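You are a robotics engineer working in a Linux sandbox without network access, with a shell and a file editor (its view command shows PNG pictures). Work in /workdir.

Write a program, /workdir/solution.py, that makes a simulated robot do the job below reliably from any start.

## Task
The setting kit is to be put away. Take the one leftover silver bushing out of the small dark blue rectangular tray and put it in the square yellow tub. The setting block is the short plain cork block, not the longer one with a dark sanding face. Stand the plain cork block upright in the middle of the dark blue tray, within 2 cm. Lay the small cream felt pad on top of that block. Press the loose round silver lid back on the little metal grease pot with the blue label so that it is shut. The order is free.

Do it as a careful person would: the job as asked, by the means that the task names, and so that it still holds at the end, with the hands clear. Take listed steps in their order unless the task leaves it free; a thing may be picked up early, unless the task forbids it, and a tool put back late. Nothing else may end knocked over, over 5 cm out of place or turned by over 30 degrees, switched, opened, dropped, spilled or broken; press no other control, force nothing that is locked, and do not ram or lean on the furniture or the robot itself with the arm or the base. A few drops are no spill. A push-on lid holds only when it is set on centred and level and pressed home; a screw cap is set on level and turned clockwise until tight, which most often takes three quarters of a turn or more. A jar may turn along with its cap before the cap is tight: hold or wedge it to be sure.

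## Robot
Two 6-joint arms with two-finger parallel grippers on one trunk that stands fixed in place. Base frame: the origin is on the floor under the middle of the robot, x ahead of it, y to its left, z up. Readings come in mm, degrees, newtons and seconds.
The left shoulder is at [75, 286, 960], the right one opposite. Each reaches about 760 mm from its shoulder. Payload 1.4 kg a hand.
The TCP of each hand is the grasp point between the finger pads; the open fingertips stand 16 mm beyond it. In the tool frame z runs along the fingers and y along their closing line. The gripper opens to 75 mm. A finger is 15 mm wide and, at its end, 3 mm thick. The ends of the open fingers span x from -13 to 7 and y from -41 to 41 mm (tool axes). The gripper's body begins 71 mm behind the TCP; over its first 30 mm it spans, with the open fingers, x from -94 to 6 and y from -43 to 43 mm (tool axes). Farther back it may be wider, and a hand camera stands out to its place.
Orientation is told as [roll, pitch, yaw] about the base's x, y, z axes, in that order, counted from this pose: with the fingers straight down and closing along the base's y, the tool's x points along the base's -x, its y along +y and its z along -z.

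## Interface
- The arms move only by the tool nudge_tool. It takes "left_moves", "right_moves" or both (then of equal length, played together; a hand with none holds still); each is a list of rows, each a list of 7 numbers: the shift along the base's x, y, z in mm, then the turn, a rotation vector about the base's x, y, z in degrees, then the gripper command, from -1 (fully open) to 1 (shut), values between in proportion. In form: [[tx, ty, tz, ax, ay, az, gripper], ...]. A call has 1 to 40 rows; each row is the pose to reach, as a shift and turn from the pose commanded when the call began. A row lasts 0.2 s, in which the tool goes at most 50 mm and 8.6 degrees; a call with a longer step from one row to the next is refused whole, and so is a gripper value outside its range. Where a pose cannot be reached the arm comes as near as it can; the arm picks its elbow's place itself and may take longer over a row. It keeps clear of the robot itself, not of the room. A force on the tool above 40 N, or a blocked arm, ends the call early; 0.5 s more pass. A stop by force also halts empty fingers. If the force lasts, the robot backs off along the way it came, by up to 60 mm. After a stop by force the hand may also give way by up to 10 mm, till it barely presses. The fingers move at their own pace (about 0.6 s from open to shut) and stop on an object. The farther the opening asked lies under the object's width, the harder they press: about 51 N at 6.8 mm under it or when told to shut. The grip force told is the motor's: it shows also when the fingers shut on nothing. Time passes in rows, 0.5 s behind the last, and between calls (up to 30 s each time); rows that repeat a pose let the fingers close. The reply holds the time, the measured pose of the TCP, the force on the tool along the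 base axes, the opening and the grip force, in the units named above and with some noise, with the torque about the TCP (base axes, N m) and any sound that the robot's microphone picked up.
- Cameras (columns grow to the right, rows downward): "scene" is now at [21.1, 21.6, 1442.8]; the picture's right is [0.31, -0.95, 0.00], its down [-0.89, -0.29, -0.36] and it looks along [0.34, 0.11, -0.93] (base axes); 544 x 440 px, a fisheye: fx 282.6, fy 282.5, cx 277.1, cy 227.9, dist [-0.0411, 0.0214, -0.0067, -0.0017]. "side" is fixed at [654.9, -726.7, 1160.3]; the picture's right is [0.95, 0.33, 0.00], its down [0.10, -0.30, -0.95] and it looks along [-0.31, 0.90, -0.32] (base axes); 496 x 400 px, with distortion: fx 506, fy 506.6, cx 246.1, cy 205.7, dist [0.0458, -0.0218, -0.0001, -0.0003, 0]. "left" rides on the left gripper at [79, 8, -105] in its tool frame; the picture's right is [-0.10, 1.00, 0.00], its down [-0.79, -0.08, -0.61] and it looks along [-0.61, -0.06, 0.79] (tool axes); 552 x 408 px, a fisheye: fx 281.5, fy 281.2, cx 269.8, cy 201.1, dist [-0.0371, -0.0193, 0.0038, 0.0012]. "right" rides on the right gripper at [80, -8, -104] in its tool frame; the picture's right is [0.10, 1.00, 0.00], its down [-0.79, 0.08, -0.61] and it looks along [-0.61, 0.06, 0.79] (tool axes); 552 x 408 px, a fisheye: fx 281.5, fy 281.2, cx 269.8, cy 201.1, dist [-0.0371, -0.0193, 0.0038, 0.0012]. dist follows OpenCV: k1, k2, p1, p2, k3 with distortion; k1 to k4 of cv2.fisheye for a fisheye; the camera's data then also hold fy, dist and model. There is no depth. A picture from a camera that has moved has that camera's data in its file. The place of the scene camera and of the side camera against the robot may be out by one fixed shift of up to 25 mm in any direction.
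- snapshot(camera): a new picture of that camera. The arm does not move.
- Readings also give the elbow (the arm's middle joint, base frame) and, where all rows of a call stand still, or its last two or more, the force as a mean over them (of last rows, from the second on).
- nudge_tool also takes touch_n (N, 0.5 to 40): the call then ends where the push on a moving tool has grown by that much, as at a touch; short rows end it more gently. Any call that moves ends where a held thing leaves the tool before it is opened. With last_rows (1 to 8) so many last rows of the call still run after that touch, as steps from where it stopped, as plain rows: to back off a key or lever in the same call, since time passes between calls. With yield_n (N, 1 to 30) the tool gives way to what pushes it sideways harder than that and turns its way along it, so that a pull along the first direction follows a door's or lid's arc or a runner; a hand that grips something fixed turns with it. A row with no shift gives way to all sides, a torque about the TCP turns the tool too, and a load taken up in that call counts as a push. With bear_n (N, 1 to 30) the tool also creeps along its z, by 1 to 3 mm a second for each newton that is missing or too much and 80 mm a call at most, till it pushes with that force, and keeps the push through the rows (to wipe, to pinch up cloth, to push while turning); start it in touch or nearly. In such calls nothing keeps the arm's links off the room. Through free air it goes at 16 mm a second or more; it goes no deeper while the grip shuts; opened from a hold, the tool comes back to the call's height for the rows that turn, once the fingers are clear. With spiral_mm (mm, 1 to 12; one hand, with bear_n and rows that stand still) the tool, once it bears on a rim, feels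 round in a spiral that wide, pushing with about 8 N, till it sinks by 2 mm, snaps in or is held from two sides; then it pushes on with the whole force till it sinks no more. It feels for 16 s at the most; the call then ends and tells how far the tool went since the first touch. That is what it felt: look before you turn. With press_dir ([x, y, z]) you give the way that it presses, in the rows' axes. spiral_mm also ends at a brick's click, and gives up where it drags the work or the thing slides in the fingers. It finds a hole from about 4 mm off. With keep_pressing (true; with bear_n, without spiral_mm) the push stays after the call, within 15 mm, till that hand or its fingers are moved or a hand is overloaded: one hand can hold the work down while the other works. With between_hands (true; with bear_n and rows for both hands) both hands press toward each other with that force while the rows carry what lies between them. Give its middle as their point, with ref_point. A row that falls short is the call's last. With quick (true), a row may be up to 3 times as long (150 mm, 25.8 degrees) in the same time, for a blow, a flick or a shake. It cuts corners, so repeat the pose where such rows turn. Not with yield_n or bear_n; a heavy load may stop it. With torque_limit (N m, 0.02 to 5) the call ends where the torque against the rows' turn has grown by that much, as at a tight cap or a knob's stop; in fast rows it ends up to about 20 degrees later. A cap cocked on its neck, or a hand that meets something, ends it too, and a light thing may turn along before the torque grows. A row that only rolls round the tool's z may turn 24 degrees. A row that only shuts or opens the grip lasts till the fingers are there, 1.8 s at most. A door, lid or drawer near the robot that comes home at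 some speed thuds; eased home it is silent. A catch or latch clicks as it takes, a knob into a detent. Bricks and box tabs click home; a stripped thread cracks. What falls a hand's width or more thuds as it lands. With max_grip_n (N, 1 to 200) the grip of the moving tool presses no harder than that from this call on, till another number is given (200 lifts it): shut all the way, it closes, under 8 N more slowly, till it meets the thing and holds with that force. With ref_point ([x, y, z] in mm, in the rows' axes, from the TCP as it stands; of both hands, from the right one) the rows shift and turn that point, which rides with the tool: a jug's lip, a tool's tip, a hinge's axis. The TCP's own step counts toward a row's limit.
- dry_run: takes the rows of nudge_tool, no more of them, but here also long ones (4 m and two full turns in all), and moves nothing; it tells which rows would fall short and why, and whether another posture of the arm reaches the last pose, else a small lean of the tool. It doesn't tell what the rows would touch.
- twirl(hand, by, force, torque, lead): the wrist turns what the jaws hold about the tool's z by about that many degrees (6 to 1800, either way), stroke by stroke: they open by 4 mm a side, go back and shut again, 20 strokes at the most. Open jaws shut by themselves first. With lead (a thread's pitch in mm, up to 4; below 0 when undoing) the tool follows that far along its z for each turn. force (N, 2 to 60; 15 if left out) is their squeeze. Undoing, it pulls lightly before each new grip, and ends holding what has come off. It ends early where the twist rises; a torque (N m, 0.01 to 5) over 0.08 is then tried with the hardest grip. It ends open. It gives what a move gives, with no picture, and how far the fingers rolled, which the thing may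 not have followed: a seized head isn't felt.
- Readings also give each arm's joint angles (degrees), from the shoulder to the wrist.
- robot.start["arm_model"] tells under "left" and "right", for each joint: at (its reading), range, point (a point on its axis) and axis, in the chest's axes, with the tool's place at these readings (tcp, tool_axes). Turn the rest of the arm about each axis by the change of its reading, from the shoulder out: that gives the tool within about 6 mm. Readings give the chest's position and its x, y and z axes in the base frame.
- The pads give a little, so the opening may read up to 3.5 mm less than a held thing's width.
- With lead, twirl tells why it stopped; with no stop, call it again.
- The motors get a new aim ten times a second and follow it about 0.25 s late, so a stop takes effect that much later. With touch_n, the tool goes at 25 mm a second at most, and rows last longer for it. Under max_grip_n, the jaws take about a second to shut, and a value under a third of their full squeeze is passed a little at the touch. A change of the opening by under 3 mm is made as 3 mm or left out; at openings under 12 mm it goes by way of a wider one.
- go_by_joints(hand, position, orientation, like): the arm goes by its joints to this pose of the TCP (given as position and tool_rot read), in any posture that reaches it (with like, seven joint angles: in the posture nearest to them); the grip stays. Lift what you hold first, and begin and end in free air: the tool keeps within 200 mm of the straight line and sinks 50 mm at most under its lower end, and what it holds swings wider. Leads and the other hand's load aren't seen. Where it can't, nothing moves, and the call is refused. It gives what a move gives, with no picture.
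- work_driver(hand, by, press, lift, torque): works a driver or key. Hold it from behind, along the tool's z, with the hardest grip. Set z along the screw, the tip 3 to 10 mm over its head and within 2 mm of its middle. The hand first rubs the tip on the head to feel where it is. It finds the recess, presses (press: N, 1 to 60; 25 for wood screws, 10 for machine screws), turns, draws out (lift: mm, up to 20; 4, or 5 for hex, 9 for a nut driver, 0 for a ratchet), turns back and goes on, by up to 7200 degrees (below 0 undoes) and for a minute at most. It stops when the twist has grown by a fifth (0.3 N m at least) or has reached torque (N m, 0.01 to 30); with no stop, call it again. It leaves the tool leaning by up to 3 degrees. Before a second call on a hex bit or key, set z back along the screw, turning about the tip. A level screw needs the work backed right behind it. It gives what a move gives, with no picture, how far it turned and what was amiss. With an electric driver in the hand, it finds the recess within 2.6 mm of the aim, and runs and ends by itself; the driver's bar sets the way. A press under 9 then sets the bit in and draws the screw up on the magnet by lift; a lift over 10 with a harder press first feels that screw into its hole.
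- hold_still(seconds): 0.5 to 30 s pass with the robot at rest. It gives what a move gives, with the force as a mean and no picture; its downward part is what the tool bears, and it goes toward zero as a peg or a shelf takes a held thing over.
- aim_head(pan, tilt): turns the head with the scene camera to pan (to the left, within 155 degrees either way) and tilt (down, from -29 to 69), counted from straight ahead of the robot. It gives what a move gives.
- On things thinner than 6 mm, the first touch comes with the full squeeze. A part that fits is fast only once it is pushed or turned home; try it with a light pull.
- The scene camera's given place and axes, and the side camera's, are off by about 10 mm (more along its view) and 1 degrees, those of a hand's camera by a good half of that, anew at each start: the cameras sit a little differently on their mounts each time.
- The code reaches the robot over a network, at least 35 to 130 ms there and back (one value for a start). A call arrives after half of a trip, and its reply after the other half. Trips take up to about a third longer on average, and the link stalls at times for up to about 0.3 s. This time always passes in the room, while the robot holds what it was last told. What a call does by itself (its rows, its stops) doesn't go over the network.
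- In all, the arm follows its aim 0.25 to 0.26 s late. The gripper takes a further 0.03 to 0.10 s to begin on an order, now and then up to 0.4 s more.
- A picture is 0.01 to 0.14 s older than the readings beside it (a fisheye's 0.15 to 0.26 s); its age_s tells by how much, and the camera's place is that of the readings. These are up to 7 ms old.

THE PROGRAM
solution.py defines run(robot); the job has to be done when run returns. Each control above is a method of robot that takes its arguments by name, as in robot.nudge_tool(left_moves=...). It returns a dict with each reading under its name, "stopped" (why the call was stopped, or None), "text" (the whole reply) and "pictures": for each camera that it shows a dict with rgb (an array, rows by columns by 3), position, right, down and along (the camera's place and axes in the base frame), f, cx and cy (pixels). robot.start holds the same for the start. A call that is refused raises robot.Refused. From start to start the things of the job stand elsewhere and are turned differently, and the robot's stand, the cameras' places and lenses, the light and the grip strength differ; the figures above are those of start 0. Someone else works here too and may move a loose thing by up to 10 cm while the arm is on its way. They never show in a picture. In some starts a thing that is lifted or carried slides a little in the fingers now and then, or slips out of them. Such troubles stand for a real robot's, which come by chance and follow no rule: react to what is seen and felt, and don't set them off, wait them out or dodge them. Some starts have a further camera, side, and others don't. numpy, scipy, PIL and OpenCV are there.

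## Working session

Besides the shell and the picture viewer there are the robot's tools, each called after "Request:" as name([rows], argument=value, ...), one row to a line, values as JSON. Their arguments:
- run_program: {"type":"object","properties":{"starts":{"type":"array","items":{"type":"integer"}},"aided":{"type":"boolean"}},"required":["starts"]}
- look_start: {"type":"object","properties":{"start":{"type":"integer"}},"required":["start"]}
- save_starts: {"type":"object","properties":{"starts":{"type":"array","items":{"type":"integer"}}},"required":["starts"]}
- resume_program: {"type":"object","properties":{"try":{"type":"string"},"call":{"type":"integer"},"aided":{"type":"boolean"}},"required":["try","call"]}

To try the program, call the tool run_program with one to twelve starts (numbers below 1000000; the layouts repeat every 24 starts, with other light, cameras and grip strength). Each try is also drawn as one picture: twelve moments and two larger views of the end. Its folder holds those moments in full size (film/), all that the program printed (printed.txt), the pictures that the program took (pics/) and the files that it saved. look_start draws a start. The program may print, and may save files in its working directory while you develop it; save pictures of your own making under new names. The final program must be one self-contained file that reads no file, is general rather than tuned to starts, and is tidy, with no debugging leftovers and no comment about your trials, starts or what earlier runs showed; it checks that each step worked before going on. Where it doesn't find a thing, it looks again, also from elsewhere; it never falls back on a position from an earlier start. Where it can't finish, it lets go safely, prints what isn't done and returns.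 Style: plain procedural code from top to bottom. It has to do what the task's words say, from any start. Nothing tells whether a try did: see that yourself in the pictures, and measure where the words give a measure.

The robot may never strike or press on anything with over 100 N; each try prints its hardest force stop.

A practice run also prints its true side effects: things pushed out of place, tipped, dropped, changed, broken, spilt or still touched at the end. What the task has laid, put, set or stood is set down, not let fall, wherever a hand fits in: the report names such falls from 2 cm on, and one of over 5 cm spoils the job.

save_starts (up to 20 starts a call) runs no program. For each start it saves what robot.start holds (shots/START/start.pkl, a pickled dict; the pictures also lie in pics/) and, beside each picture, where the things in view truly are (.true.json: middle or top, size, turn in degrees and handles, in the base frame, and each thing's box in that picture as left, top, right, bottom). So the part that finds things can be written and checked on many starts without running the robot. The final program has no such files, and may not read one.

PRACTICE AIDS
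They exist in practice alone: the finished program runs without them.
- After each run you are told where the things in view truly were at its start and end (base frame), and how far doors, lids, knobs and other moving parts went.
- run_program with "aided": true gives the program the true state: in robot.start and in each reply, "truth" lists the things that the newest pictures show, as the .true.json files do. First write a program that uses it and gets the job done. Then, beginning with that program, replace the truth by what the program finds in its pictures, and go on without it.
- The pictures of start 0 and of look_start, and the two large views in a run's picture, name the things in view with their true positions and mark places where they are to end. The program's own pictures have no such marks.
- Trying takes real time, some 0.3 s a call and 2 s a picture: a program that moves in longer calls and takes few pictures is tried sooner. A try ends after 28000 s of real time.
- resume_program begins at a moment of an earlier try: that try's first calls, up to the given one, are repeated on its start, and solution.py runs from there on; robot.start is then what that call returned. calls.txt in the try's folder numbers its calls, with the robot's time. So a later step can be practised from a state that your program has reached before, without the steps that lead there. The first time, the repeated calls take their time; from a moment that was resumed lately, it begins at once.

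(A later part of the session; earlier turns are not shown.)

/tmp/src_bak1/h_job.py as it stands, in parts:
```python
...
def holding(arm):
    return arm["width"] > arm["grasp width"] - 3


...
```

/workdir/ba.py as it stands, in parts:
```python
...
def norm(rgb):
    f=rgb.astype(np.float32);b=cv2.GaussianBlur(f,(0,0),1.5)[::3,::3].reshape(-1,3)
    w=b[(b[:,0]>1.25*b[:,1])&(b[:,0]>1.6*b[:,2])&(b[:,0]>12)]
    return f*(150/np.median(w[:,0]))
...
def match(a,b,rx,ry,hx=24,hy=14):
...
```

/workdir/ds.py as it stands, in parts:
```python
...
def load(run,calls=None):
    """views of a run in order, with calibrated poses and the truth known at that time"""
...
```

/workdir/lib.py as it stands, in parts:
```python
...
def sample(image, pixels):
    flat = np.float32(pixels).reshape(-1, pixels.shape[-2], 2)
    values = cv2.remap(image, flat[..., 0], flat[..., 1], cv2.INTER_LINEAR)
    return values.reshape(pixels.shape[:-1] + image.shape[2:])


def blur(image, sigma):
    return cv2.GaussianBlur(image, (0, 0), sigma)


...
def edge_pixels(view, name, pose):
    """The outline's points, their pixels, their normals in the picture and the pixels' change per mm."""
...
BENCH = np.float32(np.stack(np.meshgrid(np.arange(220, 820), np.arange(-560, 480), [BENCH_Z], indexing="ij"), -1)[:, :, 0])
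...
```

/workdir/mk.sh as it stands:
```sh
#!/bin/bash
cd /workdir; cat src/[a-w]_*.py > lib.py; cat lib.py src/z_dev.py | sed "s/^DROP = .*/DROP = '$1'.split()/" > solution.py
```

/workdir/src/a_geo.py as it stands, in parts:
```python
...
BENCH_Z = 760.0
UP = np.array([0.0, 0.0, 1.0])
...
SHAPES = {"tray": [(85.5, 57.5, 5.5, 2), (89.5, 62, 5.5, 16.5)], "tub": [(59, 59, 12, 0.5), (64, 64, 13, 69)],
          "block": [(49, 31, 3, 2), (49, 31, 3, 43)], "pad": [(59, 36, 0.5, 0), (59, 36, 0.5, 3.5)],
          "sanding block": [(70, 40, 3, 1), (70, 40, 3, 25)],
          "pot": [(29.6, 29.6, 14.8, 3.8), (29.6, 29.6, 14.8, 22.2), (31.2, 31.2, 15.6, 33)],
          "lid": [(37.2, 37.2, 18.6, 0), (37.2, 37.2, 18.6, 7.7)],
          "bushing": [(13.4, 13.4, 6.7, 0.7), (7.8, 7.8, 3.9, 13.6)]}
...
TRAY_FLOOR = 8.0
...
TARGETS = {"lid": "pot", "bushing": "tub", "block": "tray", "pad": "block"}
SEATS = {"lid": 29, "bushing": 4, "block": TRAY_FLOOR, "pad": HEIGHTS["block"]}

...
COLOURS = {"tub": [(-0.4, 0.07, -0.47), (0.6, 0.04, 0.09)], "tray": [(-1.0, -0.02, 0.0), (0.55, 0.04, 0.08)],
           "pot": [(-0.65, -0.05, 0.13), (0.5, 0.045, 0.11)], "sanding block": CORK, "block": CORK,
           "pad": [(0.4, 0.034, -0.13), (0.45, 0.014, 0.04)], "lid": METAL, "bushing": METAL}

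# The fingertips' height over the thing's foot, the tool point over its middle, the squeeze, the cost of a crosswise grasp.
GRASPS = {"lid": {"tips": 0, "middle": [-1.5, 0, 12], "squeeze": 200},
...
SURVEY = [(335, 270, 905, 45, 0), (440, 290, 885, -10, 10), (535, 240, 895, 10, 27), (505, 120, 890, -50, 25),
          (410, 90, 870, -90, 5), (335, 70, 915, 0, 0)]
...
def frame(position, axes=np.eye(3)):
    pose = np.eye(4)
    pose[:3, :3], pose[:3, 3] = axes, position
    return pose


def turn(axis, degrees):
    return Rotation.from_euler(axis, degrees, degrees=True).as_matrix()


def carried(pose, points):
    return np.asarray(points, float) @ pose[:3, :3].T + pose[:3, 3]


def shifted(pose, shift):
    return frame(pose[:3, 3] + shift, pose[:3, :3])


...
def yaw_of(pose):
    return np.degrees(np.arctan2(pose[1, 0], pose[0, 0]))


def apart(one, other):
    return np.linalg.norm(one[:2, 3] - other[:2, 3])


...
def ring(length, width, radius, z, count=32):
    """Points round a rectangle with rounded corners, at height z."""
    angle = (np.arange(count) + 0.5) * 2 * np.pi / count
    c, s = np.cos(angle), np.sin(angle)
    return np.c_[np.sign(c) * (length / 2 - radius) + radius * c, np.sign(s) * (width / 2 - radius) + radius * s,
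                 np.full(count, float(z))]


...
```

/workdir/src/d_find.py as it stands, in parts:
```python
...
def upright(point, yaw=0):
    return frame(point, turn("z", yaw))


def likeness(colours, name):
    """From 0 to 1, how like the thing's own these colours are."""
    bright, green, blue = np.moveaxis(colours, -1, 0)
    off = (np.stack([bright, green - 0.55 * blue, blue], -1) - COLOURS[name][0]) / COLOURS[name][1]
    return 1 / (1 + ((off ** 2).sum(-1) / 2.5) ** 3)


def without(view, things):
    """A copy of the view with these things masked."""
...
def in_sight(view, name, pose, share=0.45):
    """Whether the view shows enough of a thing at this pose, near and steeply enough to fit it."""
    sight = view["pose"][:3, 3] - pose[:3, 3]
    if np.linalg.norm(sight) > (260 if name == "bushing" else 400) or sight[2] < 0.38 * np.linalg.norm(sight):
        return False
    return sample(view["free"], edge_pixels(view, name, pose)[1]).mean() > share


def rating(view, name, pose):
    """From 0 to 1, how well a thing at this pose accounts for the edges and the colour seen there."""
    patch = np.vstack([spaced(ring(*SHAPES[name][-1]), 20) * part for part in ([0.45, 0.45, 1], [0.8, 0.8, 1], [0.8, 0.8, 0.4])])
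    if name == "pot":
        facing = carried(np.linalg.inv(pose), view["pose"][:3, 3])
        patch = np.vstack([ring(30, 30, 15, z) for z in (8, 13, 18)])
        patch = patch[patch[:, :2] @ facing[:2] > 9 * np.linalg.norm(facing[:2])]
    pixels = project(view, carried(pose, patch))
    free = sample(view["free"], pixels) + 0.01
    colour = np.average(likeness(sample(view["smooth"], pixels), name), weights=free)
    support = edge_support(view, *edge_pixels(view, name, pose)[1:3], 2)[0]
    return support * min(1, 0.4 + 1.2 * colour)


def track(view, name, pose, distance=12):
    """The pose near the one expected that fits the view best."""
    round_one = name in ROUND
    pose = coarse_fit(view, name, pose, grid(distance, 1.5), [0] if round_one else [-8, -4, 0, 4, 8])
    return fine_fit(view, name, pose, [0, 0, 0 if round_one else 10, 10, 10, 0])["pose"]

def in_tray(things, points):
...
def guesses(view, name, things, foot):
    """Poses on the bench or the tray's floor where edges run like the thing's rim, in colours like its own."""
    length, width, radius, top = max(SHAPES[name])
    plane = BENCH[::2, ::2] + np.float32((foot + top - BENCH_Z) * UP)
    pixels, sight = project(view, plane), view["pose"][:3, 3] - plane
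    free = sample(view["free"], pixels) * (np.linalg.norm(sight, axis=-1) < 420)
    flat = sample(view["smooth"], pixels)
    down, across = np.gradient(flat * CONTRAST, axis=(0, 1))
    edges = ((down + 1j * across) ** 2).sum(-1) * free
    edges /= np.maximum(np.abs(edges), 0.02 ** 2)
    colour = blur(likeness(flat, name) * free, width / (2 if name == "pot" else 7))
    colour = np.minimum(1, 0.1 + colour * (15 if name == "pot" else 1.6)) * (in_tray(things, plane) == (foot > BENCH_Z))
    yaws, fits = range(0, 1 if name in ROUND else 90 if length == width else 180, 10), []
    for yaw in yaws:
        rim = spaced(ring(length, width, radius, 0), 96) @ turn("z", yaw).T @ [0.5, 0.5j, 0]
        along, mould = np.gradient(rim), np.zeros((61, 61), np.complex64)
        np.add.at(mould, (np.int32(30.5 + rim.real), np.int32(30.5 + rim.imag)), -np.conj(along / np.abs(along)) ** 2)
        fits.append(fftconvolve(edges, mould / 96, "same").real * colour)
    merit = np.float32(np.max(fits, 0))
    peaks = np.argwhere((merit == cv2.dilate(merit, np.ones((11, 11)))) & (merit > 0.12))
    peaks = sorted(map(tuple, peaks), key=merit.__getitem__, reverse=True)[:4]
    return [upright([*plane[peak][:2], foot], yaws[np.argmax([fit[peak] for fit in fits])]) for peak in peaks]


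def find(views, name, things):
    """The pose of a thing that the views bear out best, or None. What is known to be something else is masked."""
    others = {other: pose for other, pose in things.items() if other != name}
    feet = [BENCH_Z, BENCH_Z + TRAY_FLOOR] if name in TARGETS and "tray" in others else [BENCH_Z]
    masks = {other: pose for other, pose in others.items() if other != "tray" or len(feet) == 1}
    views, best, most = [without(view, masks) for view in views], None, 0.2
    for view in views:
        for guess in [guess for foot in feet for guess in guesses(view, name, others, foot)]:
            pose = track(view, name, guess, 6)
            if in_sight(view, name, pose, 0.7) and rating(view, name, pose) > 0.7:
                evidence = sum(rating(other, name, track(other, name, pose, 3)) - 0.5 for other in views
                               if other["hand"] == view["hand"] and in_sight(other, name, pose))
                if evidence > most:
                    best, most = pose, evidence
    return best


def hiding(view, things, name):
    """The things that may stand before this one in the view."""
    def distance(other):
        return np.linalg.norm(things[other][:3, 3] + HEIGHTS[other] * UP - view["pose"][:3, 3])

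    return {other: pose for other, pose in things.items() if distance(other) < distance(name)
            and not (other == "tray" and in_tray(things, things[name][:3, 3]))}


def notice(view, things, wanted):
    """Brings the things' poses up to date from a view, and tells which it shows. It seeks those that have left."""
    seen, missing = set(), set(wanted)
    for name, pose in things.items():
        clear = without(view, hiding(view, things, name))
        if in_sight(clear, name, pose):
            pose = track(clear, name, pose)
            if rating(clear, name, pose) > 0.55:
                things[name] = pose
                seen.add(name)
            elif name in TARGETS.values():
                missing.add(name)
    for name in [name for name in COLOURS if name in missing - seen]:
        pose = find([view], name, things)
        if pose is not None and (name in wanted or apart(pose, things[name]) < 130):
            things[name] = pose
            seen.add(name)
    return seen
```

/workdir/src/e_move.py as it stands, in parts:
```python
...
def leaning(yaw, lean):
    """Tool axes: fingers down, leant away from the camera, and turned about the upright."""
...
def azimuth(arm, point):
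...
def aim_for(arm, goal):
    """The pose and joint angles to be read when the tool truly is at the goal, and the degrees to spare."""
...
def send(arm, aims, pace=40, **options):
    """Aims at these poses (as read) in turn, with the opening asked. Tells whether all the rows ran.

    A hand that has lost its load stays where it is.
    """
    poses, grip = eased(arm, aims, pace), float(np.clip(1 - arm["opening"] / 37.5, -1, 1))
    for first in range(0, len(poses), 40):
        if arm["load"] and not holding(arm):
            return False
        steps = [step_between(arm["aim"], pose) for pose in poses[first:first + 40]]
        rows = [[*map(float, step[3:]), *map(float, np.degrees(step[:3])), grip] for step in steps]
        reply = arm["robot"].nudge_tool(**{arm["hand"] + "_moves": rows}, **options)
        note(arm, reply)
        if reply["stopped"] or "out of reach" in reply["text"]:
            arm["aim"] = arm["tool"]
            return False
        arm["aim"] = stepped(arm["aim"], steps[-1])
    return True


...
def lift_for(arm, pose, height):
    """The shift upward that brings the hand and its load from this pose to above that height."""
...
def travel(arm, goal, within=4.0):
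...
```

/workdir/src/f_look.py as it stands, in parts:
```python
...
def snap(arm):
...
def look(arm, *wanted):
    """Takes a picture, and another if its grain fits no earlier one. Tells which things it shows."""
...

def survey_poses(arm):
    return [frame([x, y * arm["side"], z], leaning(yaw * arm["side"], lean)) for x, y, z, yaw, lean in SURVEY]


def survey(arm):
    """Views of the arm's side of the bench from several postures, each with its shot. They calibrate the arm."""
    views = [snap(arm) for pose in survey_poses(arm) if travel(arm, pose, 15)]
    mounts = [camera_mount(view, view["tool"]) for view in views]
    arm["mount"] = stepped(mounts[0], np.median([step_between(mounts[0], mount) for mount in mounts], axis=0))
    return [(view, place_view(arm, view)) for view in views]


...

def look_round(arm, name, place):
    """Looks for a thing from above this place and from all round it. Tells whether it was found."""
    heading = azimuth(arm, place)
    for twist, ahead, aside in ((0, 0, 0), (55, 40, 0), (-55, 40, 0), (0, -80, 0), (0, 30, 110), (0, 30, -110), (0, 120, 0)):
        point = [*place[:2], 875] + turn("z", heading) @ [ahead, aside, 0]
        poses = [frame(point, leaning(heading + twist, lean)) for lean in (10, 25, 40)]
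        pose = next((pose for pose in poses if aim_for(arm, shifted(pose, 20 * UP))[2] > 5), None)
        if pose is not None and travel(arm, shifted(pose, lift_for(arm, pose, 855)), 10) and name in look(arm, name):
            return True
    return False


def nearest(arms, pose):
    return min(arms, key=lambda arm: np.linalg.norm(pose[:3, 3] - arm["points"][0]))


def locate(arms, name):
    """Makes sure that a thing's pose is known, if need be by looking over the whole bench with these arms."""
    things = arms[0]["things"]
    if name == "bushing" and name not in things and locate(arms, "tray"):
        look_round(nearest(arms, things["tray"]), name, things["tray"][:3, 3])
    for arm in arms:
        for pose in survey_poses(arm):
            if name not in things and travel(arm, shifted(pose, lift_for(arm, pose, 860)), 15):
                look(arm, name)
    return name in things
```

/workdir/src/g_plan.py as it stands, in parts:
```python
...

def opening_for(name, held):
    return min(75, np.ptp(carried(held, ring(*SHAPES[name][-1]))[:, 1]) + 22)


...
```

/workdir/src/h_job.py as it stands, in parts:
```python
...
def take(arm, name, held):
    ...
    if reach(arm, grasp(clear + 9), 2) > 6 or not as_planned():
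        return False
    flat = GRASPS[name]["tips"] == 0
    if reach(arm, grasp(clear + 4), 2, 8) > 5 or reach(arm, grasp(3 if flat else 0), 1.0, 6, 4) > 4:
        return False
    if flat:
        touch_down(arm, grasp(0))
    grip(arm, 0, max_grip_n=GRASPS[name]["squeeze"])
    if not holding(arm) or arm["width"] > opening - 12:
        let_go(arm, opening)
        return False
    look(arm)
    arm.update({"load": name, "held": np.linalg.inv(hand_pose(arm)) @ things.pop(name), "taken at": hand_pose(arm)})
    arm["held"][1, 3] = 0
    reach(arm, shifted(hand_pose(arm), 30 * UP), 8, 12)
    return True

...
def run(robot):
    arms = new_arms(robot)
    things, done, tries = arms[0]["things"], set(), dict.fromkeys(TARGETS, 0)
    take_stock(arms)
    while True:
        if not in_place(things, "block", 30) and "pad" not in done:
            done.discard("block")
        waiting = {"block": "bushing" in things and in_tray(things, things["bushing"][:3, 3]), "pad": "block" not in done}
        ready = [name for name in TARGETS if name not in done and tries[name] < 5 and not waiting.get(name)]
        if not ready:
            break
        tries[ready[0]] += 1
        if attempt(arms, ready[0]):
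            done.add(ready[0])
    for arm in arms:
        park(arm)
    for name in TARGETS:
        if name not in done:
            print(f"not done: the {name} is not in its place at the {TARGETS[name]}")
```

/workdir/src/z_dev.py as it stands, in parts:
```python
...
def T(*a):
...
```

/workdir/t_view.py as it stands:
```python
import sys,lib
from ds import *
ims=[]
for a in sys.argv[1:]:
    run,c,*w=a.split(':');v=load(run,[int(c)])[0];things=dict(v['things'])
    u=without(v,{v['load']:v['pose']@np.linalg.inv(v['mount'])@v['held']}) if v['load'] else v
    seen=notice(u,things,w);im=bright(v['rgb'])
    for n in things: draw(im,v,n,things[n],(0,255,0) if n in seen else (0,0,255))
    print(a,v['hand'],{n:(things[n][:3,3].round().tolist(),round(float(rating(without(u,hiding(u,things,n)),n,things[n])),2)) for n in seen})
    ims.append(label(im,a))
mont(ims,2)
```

View /tmp/m.png

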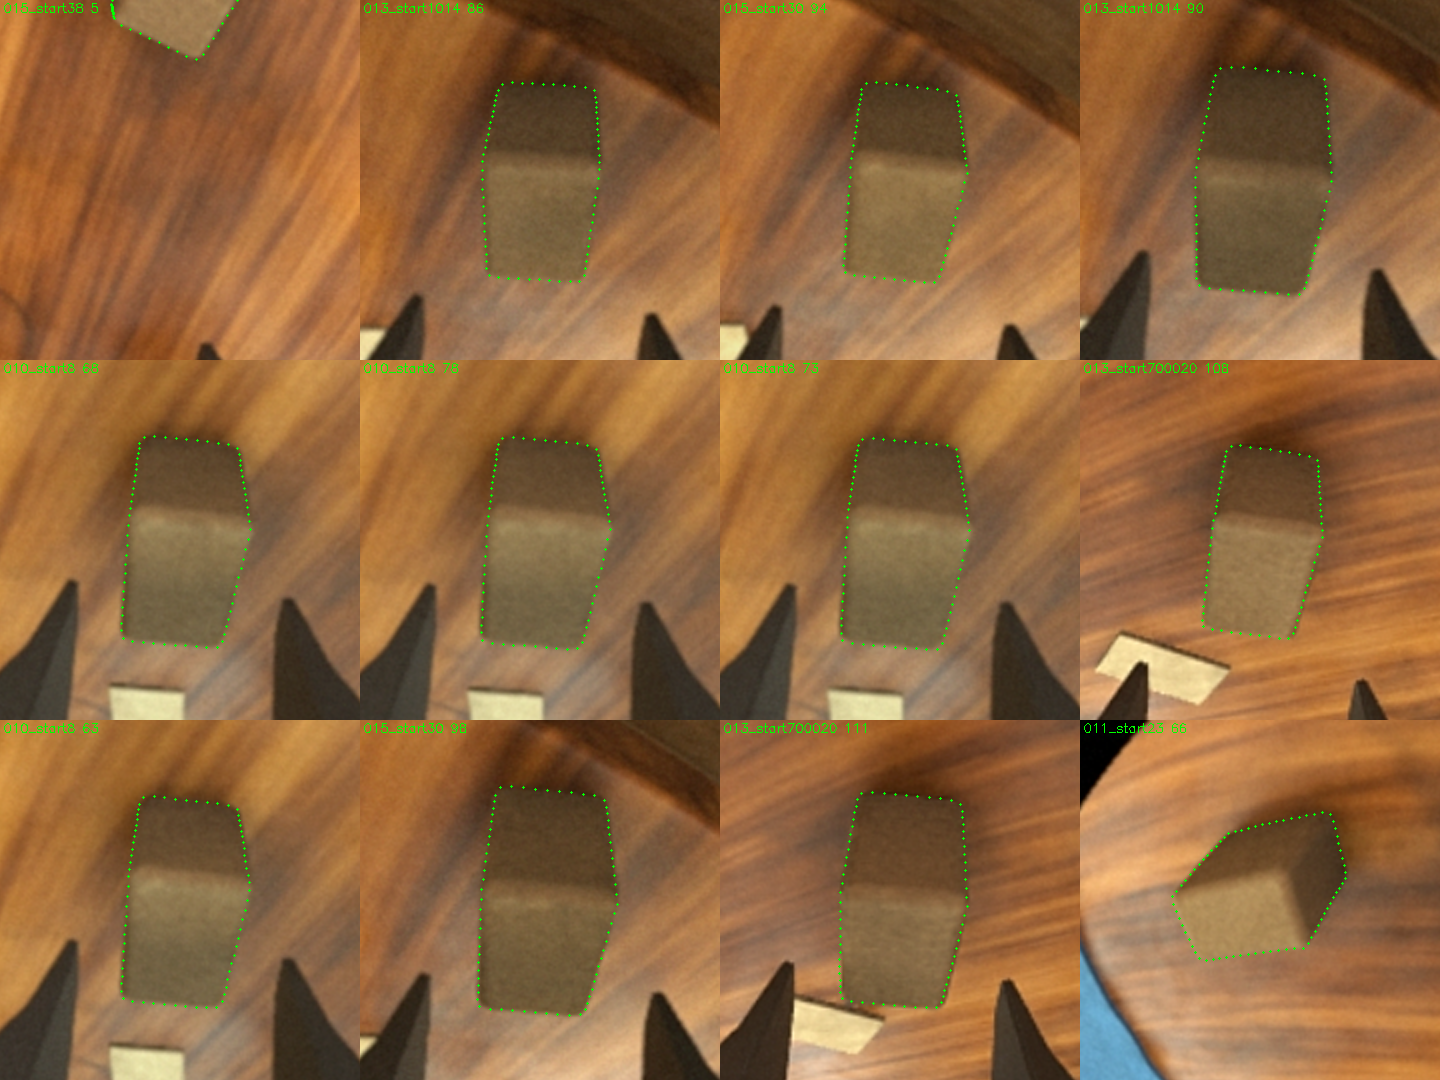

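```bash
cd /workdir; for f in runs/01[2-5]*/trace.txt; do awk '/TAKE/{n=$3} /grip 0 w/{print n, int($5+0.5)}' $f; done | sort | uniq -c | sort -k2,2 -k3,3n | awk '{printf "%s:%s x%s  ", $2,$3,$1}'; echo; grep -h "load" runs/015_start3[0-3]/trace.txt | head -30 | cut -c1-120
```

```text
block:31 x18  block:39 x1  block:49 x11  bushing:6 x12  bushing:7 x15  bushing:9 x3  lid:37 x35  pad:34 x1  pad:35 x31  
  45    load [ 0.  -1.  -0.  -1.8  0.1  2.6] support 0.95 shown 0.79 miss 0.25
  49    load [ 0.  -1.3 -0.  -2.4  0.1  3.5] support 0.95 shown 0.79 miss 0.28
  83    load [ 0.  -0.5 -0.   0.4 -0.5 -0.1] support 0.71 shown 0.48 miss 0.34
  87    load [-0.  -0.8  0.   1.3 -0.7 -0.8] support 0.57 shown 0.50 miss 0.31
 114    load [-0.   4.4 -0.1  3.9 -0.6 -3.9] support 0.92 shown 0.51 miss 0.32
 116    load [-0.1  5.6 -0.1  4.8 -0.8 -4.9] support 0.99 shown 0.51 miss 0.28
 145    load [-0.1 -1.4  0.  -0.1 -0.1 -0.9] support 0.95 shown 0.64 miss 0.25
 149    load [-0.  -1.1  0.1  0.3 -0.3 -1.3] support 0.99 shown 0.64 miss 0.33
  46    load [ 0.   0.9 -0.  -0.1  0.   1.1] support 0.95 shown 0.75 miss 0.24
  48    load [-0.1 -0.7  0.  -1.6  0.2  2.9] support 0.96 shown 0.77 miss 0.23
  85    load [-0.  -3.9  0.   0.2 -0.2 -1.8] support 0.74 shown 0.31 miss 0.18
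  91    load [-0.  -0.5  0.   2.  -0.2 -2.8] support 0.74 shown 0.30 miss 0.20
 111    load [-0.   1.5  0.1  0.7  0.4 -0.9] support 0.94 shown 0.54 miss 0.26
 113    load [-0.   7.6  0.1  4.3  0.2 -4.5] support 1.00 shown 0.51 miss 0.31
 151    load [-0.  -0.1 -0.1 -0.8 -0.7  0.4] support 0.98 shown 0.65 miss 0.35
 153    load [-0.1 -1.2 -0.   0.3 -0.8 -0.1] support 0.94 shown 0.65 miss 0.27
  44    load [-0.1 -2.9  0.  -4.3 -0.   6.2] support 0.86 shown 0.88 miss 0.27
  46    load [ 0.  -2.8 -0.  -4.  -0.2  5.9] support 0.86 shown 0.86 miss 0.26
  77    load [ 0.  12.3 -0.  -0.7  0.3  4.6] support 0.71 shown 0.46 miss 0.27
  83    load [ 0.   4.7 -0.  -5.5 -0.1  0.1] support 0.82 shown 0.34 miss 0.32
 107    load [-0.  -7.3 -0.1  0.  -0.3 -1.9] support 0.99 shown 0.61 miss 0.36
 109    load [-0.  -7.2 -0.1  0.5 -0.2 -2.9] support 1.00 shown 0.61 miss 0.37
 136    load [-0.   1.5 -0.1  2.2 -0.2 -4.9] support 0.72 shown 0.62 miss 0.35
 139    load [-0.  -1.1 -0.2 -0.3 -0.9 -0.6] support 0.88 shown 0.69 miss 0.42
  44    load [ 0.1 -0.1 -0.  -2.  -0.1  6. ] support 0.87 shown 0.82 miss 0.36
  46    load [ 0.1  0.5 -0.  -0.8 -0.1  4.2] support 0.90 shown 0.80 miss 0.29
  73    load [-0.   4.3  0.  -2.6 -0.   2.6] support 0.87 shown 0.35 miss 0.42
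  75    load [-0.   0.8  0.  -3.1 -0.1  3.1] support 0.82 shown 0.36 miss 0.26
  97    load [-0.1 -7.4  0.   1.8 -0.6  4.1] support 0.87 shown 0.72 miss 0.20
  99    load [-0.1 -4.8 -0.1  2.1 -0.6  5. ] support 0.97 shown 0.71 miss 0.21
```

```bash
cd /workdir; cp -r src /tmp/src_bak_015; python - <<'E'
import re
def sub(f,a,b):
    s=open(f).read();assert s.count(a)==1,(f,a,s.count(a));open(f,'w').write(s.replace(a,b))
s=open('src/d_find.py').read()
i=s.index('def find(views');j=s.index('def hiding(');k=s.index('def notice(')
s=s[:i]+'''def find(views, name, things):
    """The pose of a thing that fits one of the views best, or None. What is known to be something else is masked."""
    others = {other: pose for other, pose in things.items() if other != name}
    feet = [BENCH_Z, BENCH_Z + TRAY_FLOOR] if name in ("bushing", "block") and "tray" in others else [BENCH_Z]
    masks = {other: pose for other, pose in others.items() if other != "tray" or len(feet) == 1}
    best, most = None, 0
    for view in [without(view, masks) for view in views]:
        for foot in feet:
            for guess in guesses(view, name, others, foot):
                pose = track(view, name, guess, 6)
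                margin = rating(view, name, pose) - (SURE[name] if foot == BENCH_Z else SURE_IN_TRAY)
                merit = margin / np.linalg.norm(view["pose"][:3, 3] - pose[:3, 3])
                if merit > most and in_sight(view, name, pose, 0.7):
                    best, most = pose, merit
    return best


'''+s[j:k]+'''def notice(view, things, wanted):
    """Brings the things' poses up to date from a view, and tells which it shows. It seeks those that fit badly."""
    ratings = dict.fromkeys(wanted, 0)
    for name, pose in things.items():
        clear = without(view, hiding(view, things, name))
        if in_sight(clear, name, pose):
            pose = track(clear, name, pose)
            ratings[name] = rating(clear, name, pose)
            if ratings[name] > 0.5:
                things[name] = pose
    seen = {name for name in ratings if ratings[name] > 0.5}
    for name in COLOURS:
        if ratings.get(name, 1) < 0.7 and (name in wanted or name in TARGETS.values()):
            pose = find([view], name, things)
            if pose is not None and (name in wanted or apart(pose, things[name]) < 130):
                things[name] = pose
                seen.add(name)
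    return seen


'''
s=s.replace('''    length, width, radius, top = max(SHAPES[name])
''','''    if name == "bushing" and foot > BENCH_Z:
        return [things["tray"] @ upright([x, y, TRAY_FLOOR]) for x in range(-30, 31, 12) for y in range(-18, 19, 12)]
    length, width, radius, top = max(SHAPES[name])
''').replace('''    """Poses on the bench or the tray's floor where edges run like the thing's rim, in colours like its own."""''','''    """Poses where edges run like the thing's rim, in colours like its own. The bushing is tried all over the tray."""''').replace('(260 if name == "bushing"','(240 if name == "bushing"')
open('src/d_find.py','w').write(s)
sub('src/a_geo.py','''# The fingertips' height over''','''# The rating from which a fit is taken for the thing. The two cork blocks look alike; little else lies in the tray.
SURE = {"tub": 0.75, "tray": 0.75, "pot": 0.75, "sanding block": 0.9, "block": 0.82, "pad": 0.75, "lid": 0.8,
        "bushing": 0.85}
SURE_IN_TRAY = 0.6

# The fingertips' height over''')
s=open('src/f_look.py').read()
i=s.index('def look_round(');j=s.index('def nearest(');k=s.index('def locate(')
s=s[:i]+'''def look_from(arm, name, point, yaw):
    """Looks for a thing from above this point, if the arm reaches there. Tells whether it was found."""
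    poses = [frame([*point[:2], 875], leaning(yaw, lean)) for lean in (10, 25, 40)]
    pose = next((pose for pose in poses if aim_for(arm, shifted(pose, 20 * UP))[2] > 5), None)
    return pose is not None and travel(arm, shifted(pose, lift_for(arm, pose, 855)), 10) and name in look(arm, name)


def look_round(arm, name, place):
    """Looks for a thing from above this place and from all round it. Tells whether it was found."""
    heading = azimuth(arm, place)
    views = (0, 0, 0), (55, 40, 0), (-55, 40, 0), (0, -80, 0), (0, 30, 110), (0, 30, -110), (0, 120, 0)
    return any(look_from(arm, name, place + turn("z", heading) @ [ahead, aside, 0], heading + twist)
               for twist, ahead, aside in views)


'''+s[j:k]+'''def locate(arms, name):
    """Makes sure that a thing's pose is known, if need be by looking over the whole bench with these arms."""
    things = arms[0]["things"]
    if name == "bushing" and name not in things and locate(arms, "tray"):
        look_round(nearest(arms, things["tray"]), name, things["tray"][:3, 3])
    return name in things or any(look_from(arm, name, [x, y * arm["side"]], yaw * arm["side"] + twist)
                                 for arm in arms for twist in (-30, 30) for x, y, _, yaw, _ in SURVEY)


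'''
open('src/f_look.py','w').write(s)
sub('src/g_plan.py','''def opening_for(name, held):
    return min(75, np.ptp(carried(held, ring(*SHAPES[name][-1]))[:, 1]) + 22)
''','''def girth(name, held):
    """A thing's width between the fingers."""
    return np.ptp(carried(held, ring(*SHAPES[name][-1]))[:, 1])


def opening_for(name, held):
    return min(75, girth(name, held) + 22)
''')
sub('src/h_job.py','''    if not holding(arm) or arm["width"] > opening - 12:''','''    if abs(arm["width"] - girth(name, held)) > 4.5:''')
sub('src/h_job.py','''        waiting = {"block": "bushing" in things and in_tray(things, things["bushing"][:3, 3]), "pad": "block" not in done}
        ready = [name for name in TARGETS if name not in done and tries[name] < 5 and not waiting.get(name)]
''','''        ready = [name for name in TARGETS if name not in done and tries[name] < 5 and FIRST[name] <= done]
''')
sub('src/a_geo.py','''SEATS = {''','''FIRST = {"lid": set(), "bushing": set(), "block": {"bushing"}, "pad": {"block"}}
SEATS = {''')
sub('src/e_move.py','''        reply = arm["robot"].nudge_tool(**{arm["hand"] + "_moves": rows}, **options)
''','''        try:
            reply = arm["robot"].nudge_tool(**{arm["hand"] + "_moves": rows}, **options)
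        except arm["robot"].Refused:
            return False
''')
E
./mk.sh; export OMP_NUM_THREADS=1; cat > t_all.py <<'E'
import sys,lib,time
from ds import *
runs=sorted(r[5:] for r in glob.glob('runs/01[0-9]_*') if os.path.exists(r+'/log.pkl'))[int(sys.argv[1])::2]
for run in runs:
    D=pickle.load(open(f'runs/{run}/log.pkl','rb'));calls=sorted(v['call'] for h in D['views'].values() for v in h['views'])[:12]
    V=load(run,calls);T=V[-1]['truth']
    if len(T)<7: continue
    things={};t=time.process_time()
    for name in COLOURS:
        p=find(V,name,things)
        if p is not None: things[name]=p
    e={n:round(apart(things[n],T[n])) for n in things if n in T}
    if 'bushing' in e: e['bushing']=round(apart(np.linalg.inv(things['tray'])@things['bushing'],np.linalg.inv(things['tray'])@things['tray']@upright(0,round((yaw_of(T['tray'])-yaw_of(things['tray']))/180)*180)@np.linalg.inv(T['tray'])@T['bushing']))
    print(run,'missing',[n for n in COLOURS if n not in things],{n:x for n,x in e.items() if x>(3 if n=='bushing' else 12)},round(time.process_time()-t),flush=True)
E
time (python t_all.py 0 > /tmp/a0 & python t_all.py 1 > /tmp/a1; wait); sort /tmp/a0 /tmp/a1
```

```text
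010_start10 missing ['bushing'] {} 15
010_start12 missing ['bushing'] {} 14
010_start3 missing ['bushing'] {} 13
010_start4 missing [] {} 14
010_start5 missing ['bushing'] {} 13
010_start7 missing ['bushing'] {} 13
010_start8 missing ['bushing'] {} 13
010_start9 missing [] {} 13
011_start11 missing [] {} 14
011_start13 missing [] {} 13
011_start14 missing ['bushing'] {} 14
011_start16 missing ['bushing'] {} 14
011_start17 missing [] {} 14
011_start22 missing ['bushing'] {} 14
011_start23 missing ['bushing'] {} 11
012_start15 missing [] {} 12
012_start16 missing ['bushing'] {} 12
012_start18 missing [] {} 12
012_start19 missing [] {} 12
012_start20 missing ['bushing'] {} 12
012_start21 missing ['sanding block', 'block', 'bushing'] {} 11
012_start24 missing ['bushing'] {} 12
012_start25 missing [] {} 12
013_start1014 missing ['bushing'] {} 12
013_start2015 missing ['bushing'] {} 12
013_start3016 missing ['bushing'] {} 12
013_start4017 missing [] {} 12
013_start50018 missing [] {} 12
013_start60019 missing [] {} 12
013_start700020 missing ['bushing'] {'tub': 13, 'pad': 13} 13
013_start800021 missing ['bushing'] {} 13
014_start26 missing [] {} 12
014_start27 missing ['bushing'] {} 12
014_start28 missing [] {} 12
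014_start29 missing ['bushing'] {} 12
014_start3016 missing ['bushing'] {} 11
015_start30 missing ['bushing'] {} 12
015_start31 missing ['bushing'] {} 12
015_start32 missing ['bushing'] {} 12
015_start33 missing [] {} 12
015_start34 missing ['bushing'] {} 12
015_start35 missing ['bushing'] {} 12
015_start36 missing ['bushing'] {} 12
015_start37 missing [] {} 11
015_start38 missing ['bushing'] {} 12
real	4m53.482s
user	9m28.577s
sys	0m2.055s
```

```bash
cd /workdir; export OMP_NUM_THREADS=1; python t_sv.py 012_start21 "block,sanding block"; head -5 runs/012_start21/printed.txt | cut -c1-300
```

```text
{'tub': [613.0, -171.0, 760.0], 'tray': [373.0, -51.0, 760.0], 'pot': [466.0, 122.0, 760.0], 'sanding block': [675.0, -375.0, 760.0], 'block': [477.0, -245.0, 760.0], 'pad': [450.0, -161.0, 760.0], 'lid': [471.0, 178.0, 760.0], 'bushing': [361.0, -51.0, 768.0]}
{'tray': [376.0, -53.0, 760.0], 'tub': [612.0, -176.0, 760.0], 'block': [475.0, -248.0, 760.0], 'pad': [451.0, -164.0, 760.0], 'pot': [465.0, 124.0, 760.0], 'lid': [470.0, 180.0, 760.0], 'bushing': [363.0, -52.0, 768.0], 'sanding block': [670.0, -380.0, 760.0]}
3 block insight True False rating 0.96 [ 2.  2. -0.] dist 329
5 block insight True True rating 0.70 [ 1.  2. -0.] dist 267
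5 sanding block insight False False rating 0.00 [ 3. 11.  0.] dist 399
7 block insight False False rating 1.00 [1. 1. 0.] dist 212
7 sanding block insight True False rating 0.99 [4. 3. 0.] dist 358
9 block insight False False rating 0.00 [-12. -12.   0.] dist 206
9 sanding block insight False False rating 0.00 [-12. -12.   0.] dist 348
11 block insight False False rating 0.00 [-12. -12.   0.] dist 228
11 sanding block insight False False rating 0.00 [-12. -12.   0.] dist 382
13 block insight True False rating 1.00 [1. 1. 0.] dist 380
heard snap 50; calls 135 pictures 30 cpu 40 MB 310 snap 1
```

View /tmp/m.png

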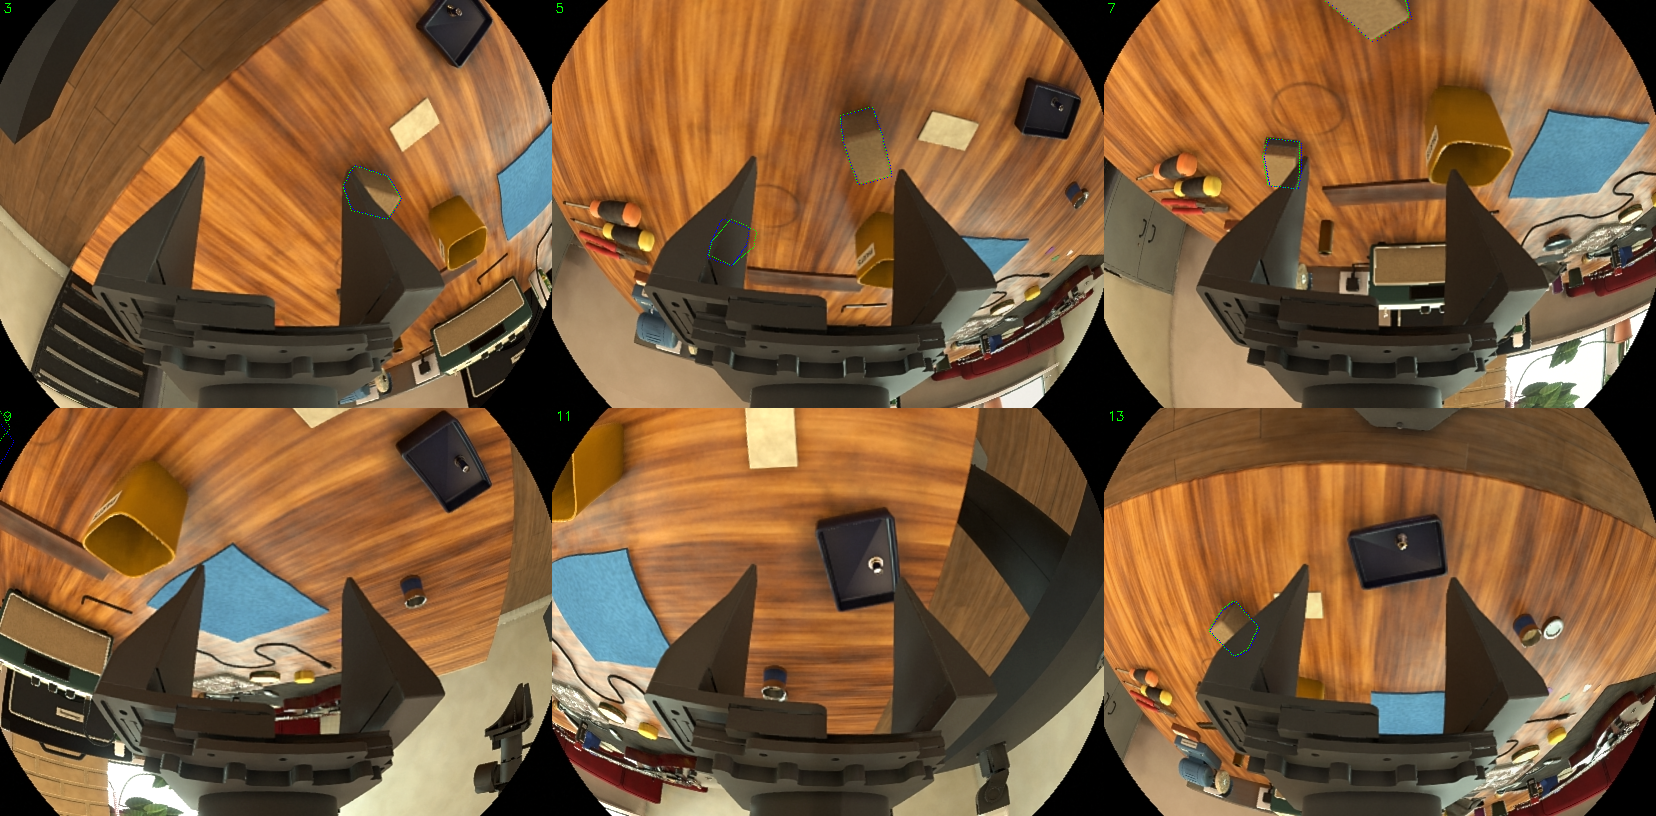

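```bash
cd /workdir; export OMP_NUM_THREADS=1; cat > t_riv.py <<'E'
import sys,lib,time
from ds import *
runs=sorted(r[5:] for r in glob.glob('runs/01[0-9]_*') if os.path.exists(r+'/log.pkl'))[int(sys.argv[1])::2]
out=[]
for run in runs:
    D=pickle.load(open(f'runs/{run}/log.pkl','rb'));calls=sorted(v['call'] for h in D['views'].values() for v in h['views'])[:40]
    for v in load(run,calls):
        T=v['truth']
        if v.get('load'): continue
        for n in('block','sanding block'):
            if n in v['fresh'] and in_sight(v,n,T[n],.3) and abs(T[n][2,3]-760)<1:
                r={}
                for a in('block','sanding block'):
                    c=[]
                    for g in guesses(v,a,{},760):
                        if apart(g,T[n])<60:
                            p=track(v,a,g,6);c.append((rating(v,a,p),sample(v['free'],edge_pixels(v,a,p)[1]).mean(),in_sight(v,a,p,0)))
                    r[a]=c
                out.append((run,v['call'],n,np.linalg.norm(v['pose'][:3,3]-T[n][:3,3]),r))
pickle.dump(out,open(f'/tmp/riv{sys.argv[1]}.pkl','wb'))
E
time (python t_riv.py 0 & python t_riv.py 1; wait)
cat > t_riv2.py <<'E'
import pickle,numpy as np
np.set_printoptions(precision=2,suppress=True,linewidth=200)
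K=sum([pickle.load(open(f'/tmp/riv{i}.pkl','rb')) for i in(0,1)],[])
for share in(.7,.6,.5):
  for a in('block','sanding block'):
    for n in('block','sanding block'):
        o=[b for b in('block','sanding block') if b!=a][0];R=[]
        for run,call,t,d,r in K:
            if t==n:
                own=max([c[0] for c in r[a] if c[1]>share and c[2]],default=0);riv=max([c[0] for c in r[o]],default=0)
                if own>.6: R.append((own-riv,own,run,call))
        x=np.array([r[0] for r in R]);print(share,a,'on',n,len(R),np.percentile(x,[0,1,5,10,50,90,95,99,100]), [(round(r[0],2),round(r[1],2),*r[2:]) for r in sorted(R)[::-1][:4]] if a!=n else '')
E
python t_riv2.py
```

```text
0.7 block on block 270 [-0.11  0.1   0.18  0.22  0.37  0.5   0.51  0.57  0.8 ] 
0.7 block on sanding block 75 [-0.38 -0.38 -0.37 -0.36 -0.3  -0.22 -0.22 -0.2  -0.2 ] [(np.float32(-0.2), np.float32(0.8), '013_start3016', 7), (np.float32(-0.2), np.float32(0.78), '011_start23', 7), (np.float32(-0.21), np.float32(0.77), '010_start10', 20), (np.float32(-0.21), np.float32(0.78), '012_start16', 7)]
0.7 sanding block on block 82 [-0.39 -0.39 -0.39 -0.38 -0.32 -0.17 -0.15  0.14  0.28] [(np.float64(0.28), np.float64(0.7), '010_start9', 99), (np.float32(0.1), np.float32(0.7), '015_start31', 70), (np.float32(-0.13), np.float32(0.87), '011_start13', 13), (np.float32(-0.14), np.float32(0.86), '014_start29', 26)]
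0.7 sanding block on sanding block 91 [0.2  0.2  0.22 0.23 0.31 0.4  0.44 0.51 0.53] 
0.6 block on block 276 [-0.11  0.1   0.18  0.22  0.37  0.5   0.51  0.57  0.8 ] 
0.6 block on sanding block 82 [-0.38 -0.38 -0.37 -0.36 -0.3  -0.22 -0.21 -0.18 -0.17] [(np.float32(-0.17), np.float32(0.83), '010_start4', 50), (np.float32(-0.18), np.float32(0.82), '010_start9', 53), (np.float32(-0.2), np.float32(0.8), '013_start3016', 7), (np.float32(-0.2), np.float32(0.61), '010_start3', 107)]
0.6 sanding block on block 87 [-0.39 -0.39 -0.39 -0.38 -0.32 -0.17 -0.15  0.13  0.28] [(np.float64(0.28), np.float64(0.7), '010_start9', 99), (np.float32(0.1), np.float32(0.7), '015_start31', 70), (np.float32(-0.13), np.float32(0.87), '011_start13', 13), (np.float32(-0.14), np.float32(0.86), '014_start29', 26)]
0.6 sanding block on sanding block 103 [0.17 0.2  0.21 0.22 0.31 0.43 0.51 0.83 1.  ] 
0.5 block on block 295 [-0.11  0.01  0.17  0.21  0.37  0.5   0.51  0.69  1.  ] 
0.5 block on sanding block 82 [-0.38 -0.38 -0.37 -0.36 -0.3  -0.22 -0.21 -0.18 -0.17] [(np.float32(-0.17), np.float32(0.83), '010_start4', 50), (np.float32(-0.18), np.float32(0.82), '010_start9', 53), (np.float32(-0.2), np.float32(0.8), '013_start3016', 7), (np.float32(-0.2), np.float32(0.61), '010_start3', 107)]
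0.5 sanding block on block 97 [-0.39 -0.39 -0.39 -0.38 -0.31 -0.17 -0.14  0.11  0.28] [(np.float64(0.28), np.float64(0.7), '010_start9', 99), (np.float32(0.1), np.float32(0.7), '015_start31', 70), (np.float32(0.03), np.float32(0.76), '012_start21', 13), (np.float32(-0.0), np.float32(0.99), '011_start11', 13)]
0.5 sanding block on sanding block 114 [0.17 0.18 0.21 0.22 0.31 0.5  0.88 0.99 1.  ] 
real	1m16.694s
user	2m14.546s
sys	0m7.039s
```

```bash
cd /workdir; python - <<'E'
def sub(f,a,b):
    s=open(f).read();assert s.count(a)==1,(f,a,s.count(a));open(f,'w').write(s.replace(a,b))
s=open('src/d_find.py').read()
i=s.index('def find(views');j=s.index('def hiding(')
s=s[:i]+'''def fits(view, name, things, feet):
    poses = [track(view, name, guess, 6) for foot in feet for guess in guesses(view, name, things, foot)]
    return [(rating(view, name, pose), pose) for pose in poses]


def find(views, name, things):
    """The pose of a thing that fits one of the views best, and better than its lookalike does there, or None."""
    others = {other: pose for other, pose in things.items() if other != name}
    feet = [BENCH_Z, BENCH_Z + TRAY_FLOOR] if name in ("bushing", "block") and "tray" in others else [BENCH_Z]
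    masks = {other: pose for other, pose in others.items() if other != "tray" or len(feet) == 1}
    best, most = None, 0
    for view in [without(view, masks) for view in views]:
        rivals = fits(view, LOOKALIKES[name], others, feet) if name in LOOKALIKES else []
        for score, pose in fits(view, name, others, feet):
            least = SURE_IN_TRAY if in_tray(others, pose[:3, 3]) else SURE[name]
            least = max([least] + [rival for rival, at in rivals if apart(at, pose) < 60])
            merit = (score - least) / np.linalg.norm(view["pose"][:3, 3] - pose[:3, 3])
            if merit > most and in_sight(view, name, pose, 0.7):
                best, most = pose, merit
    return best


'''+s[j:]
s=s.replace('''    plane = BENCH[::2''','''    plane = BENCH[::2''').replace('''    colour = blur(likeness(flat, name) * free, width / (2 if name == "pot" else 7))''','''    colour = blur(likeness(flat, name) * free, width / (2 if name == "pot" else 7))''').replace('yaws, fits = range','yaws, matches = range').replace('fits.append(fftconvolve','matches.append(fftconvolve').replace('np.max(fits, 0)','np.max(matches, 0)').replace('np.argmax([fit[peak] for fit in fits])','np.argmax([match[peak] for match in matches])')
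open('src/d_find.py','w').write(s)
sub('src/a_geo.py','''# The rating from which a fit is taken for the thing. The two cork blocks look alike; little else lies in the tray.
SURE = {"tub": 0.75, "tray": 0.75, "pot": 0.75, "sanding block": 0.9, "block": 0.82, "pad": 0.75, "lid": 0.8,
        "bushing": 0.85}
SURE_IN_TRAY = 0.6
''','''# The rating from which a fit is taken for the thing, on the bench and on the tray's plain floor.
SURE = {"tub": 0.75, "tray": 0.75, "pot": 0.75, "sanding block": 0.85, "block": 0.67, "pad": 0.75, "lid": 0.8,
        "bushing": 0.85}
SURE_IN_TRAY = 0.6
LOOKALIKES = {"block": "sanding block", "sanding block": "block"}
''')
sub('src/f_look.py','''            things[name] = pose


def look_from''','''            things[name] = pose
    for name in ("tub", "tray", "pot", "block", "pad", "lid"):
        locate(arms, name)


def look_from''')
# take_stock goes last, after what it uses
s=open('src/f_look.py').read()
i=s.index('def survey_poses(');j=s.index('def look_from(')
blk=s[i:j];s=s[:i]+s[j:]+blk
s=s.replace('''def survey_poses(arm):
    return [frame([x, y * arm["side"], z], leaning(yaw * arm["side"], lean)) for x, y, z, yaw, lean in SURVEY]


''','').replace('''    views = [snap(arm) for pose in survey_poses(arm) if travel(arm, pose, 15)]
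''','''    poses = [frame([x, y * arm["side"], z], leaning(yaw * arm["side"], lean)) for x, y, z, yaw, lean in SURVEY]
    views = [snap(arm) for pose in poses if travel(arm, pose, 15)]
''')
open('src/f_look.py','w').write(s)
E
./mk.sh; export OMP_NUM_THREADS=1; time (python t_all.py 0 > /tmp/a0 & python t_all.py 1 > /tmp/a1; wait); sort /tmp/a0 /tmp/a1 | grep -v "missing \(\[\]\|\['bushing'\]\) {}"; wc -l /tmp/a0 /tmp/a1; python t_view.py 015_start36:59:bushing 015_start36:61:bushing 015_start36:63:bushing 015_start36:67:bushing
```

```text
012_start21 missing ['sanding block', 'bushing'] {} 19
013_start700020 missing ['bushing'] {'tub': 13, 'pad': 13} 18
  23 /tmp/a0
  22 /tmp/a1
  45 total
015_start36:59:bushing left {'tub': ([643.0, -116.0, 760.0], 0.86), 'block': ([425.0, -203.0, 760.0], 0.99), 'pad': ([507.0, -128.0, 760.0], 1.0), 'tray': ([486.0, 35.0, 760.0], 1.0)}
015_start36:61:bushing left {'tub': ([644.0, -117.0, 760.0], 0.86), 'bushing': ([491.0, 22.0, 768.0], 0.81), 'tray': ([486.0, 35.0, 760.0], 1.0)}
015_start36:63:bushing left {'tub': ([643.0, -117.0, 760.0], 0.9), 'bushing': ([492.0, 23.0, 768.0], 0.74), 'pad': ([507.0, -128.0, 760.0], 0.98), 'tray': ([486.0, 34.0, 760.0], 1.0)}
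015_start36:67:bushing left {'tub': ([643.0, -116.0, 760.0], 0.94), 'bushing': ([492.0, 22.0, 768.0], 0.87), 'pad': ([507.0, -128.0, 760.0], 0.96), 'tray': ([486.0, 34.0, 760.0], 1.0)}
real	7m3.857s
user	13m31.308s
sys	0m2.782s
```

```bash
cd /workdir; python - <<'E'
def sub(f,a,b):
    s=open(f).read();assert s.count(a)==1,(f,a,s.count(a));open(f,'w').write(s.replace(a,b))
sub('src/d_find.py','''    return support * min(1, 0.4 + 1.2 * colour)
''','''    mirrors_tray = name == "bushing" and pose[2, 3] > BENCH_Z + 1
    return support * np.clip(0.4 + 1.2 * colour, 0.8 if mirrors_tray else 0, 1)
''')
E
./mk.sh; export OMP_NUM_THREADS=1; python t_view.py 015_start36:59:bushing; cat res.py | head -30
```

```text
015_start36:59:bushing left {'block': ([425.0, -203.0, 760.0], 0.99), 'tray': ([486.0, 35.0, 760.0], 1.0), 'pad': ([507.0, -128.0, 760.0], 1.0), 'bushing': ([491.0, 24.0, 768.0], 0.75), 'tub': ([643.0, -116.0, 760.0], 0.86)}
import sys,glob
for d in sorted(glob.glob(f'runs/{sys.argv[1]}_*')): print(d[5:],open(d+'/printed.txt').read()[:300].strip())
```

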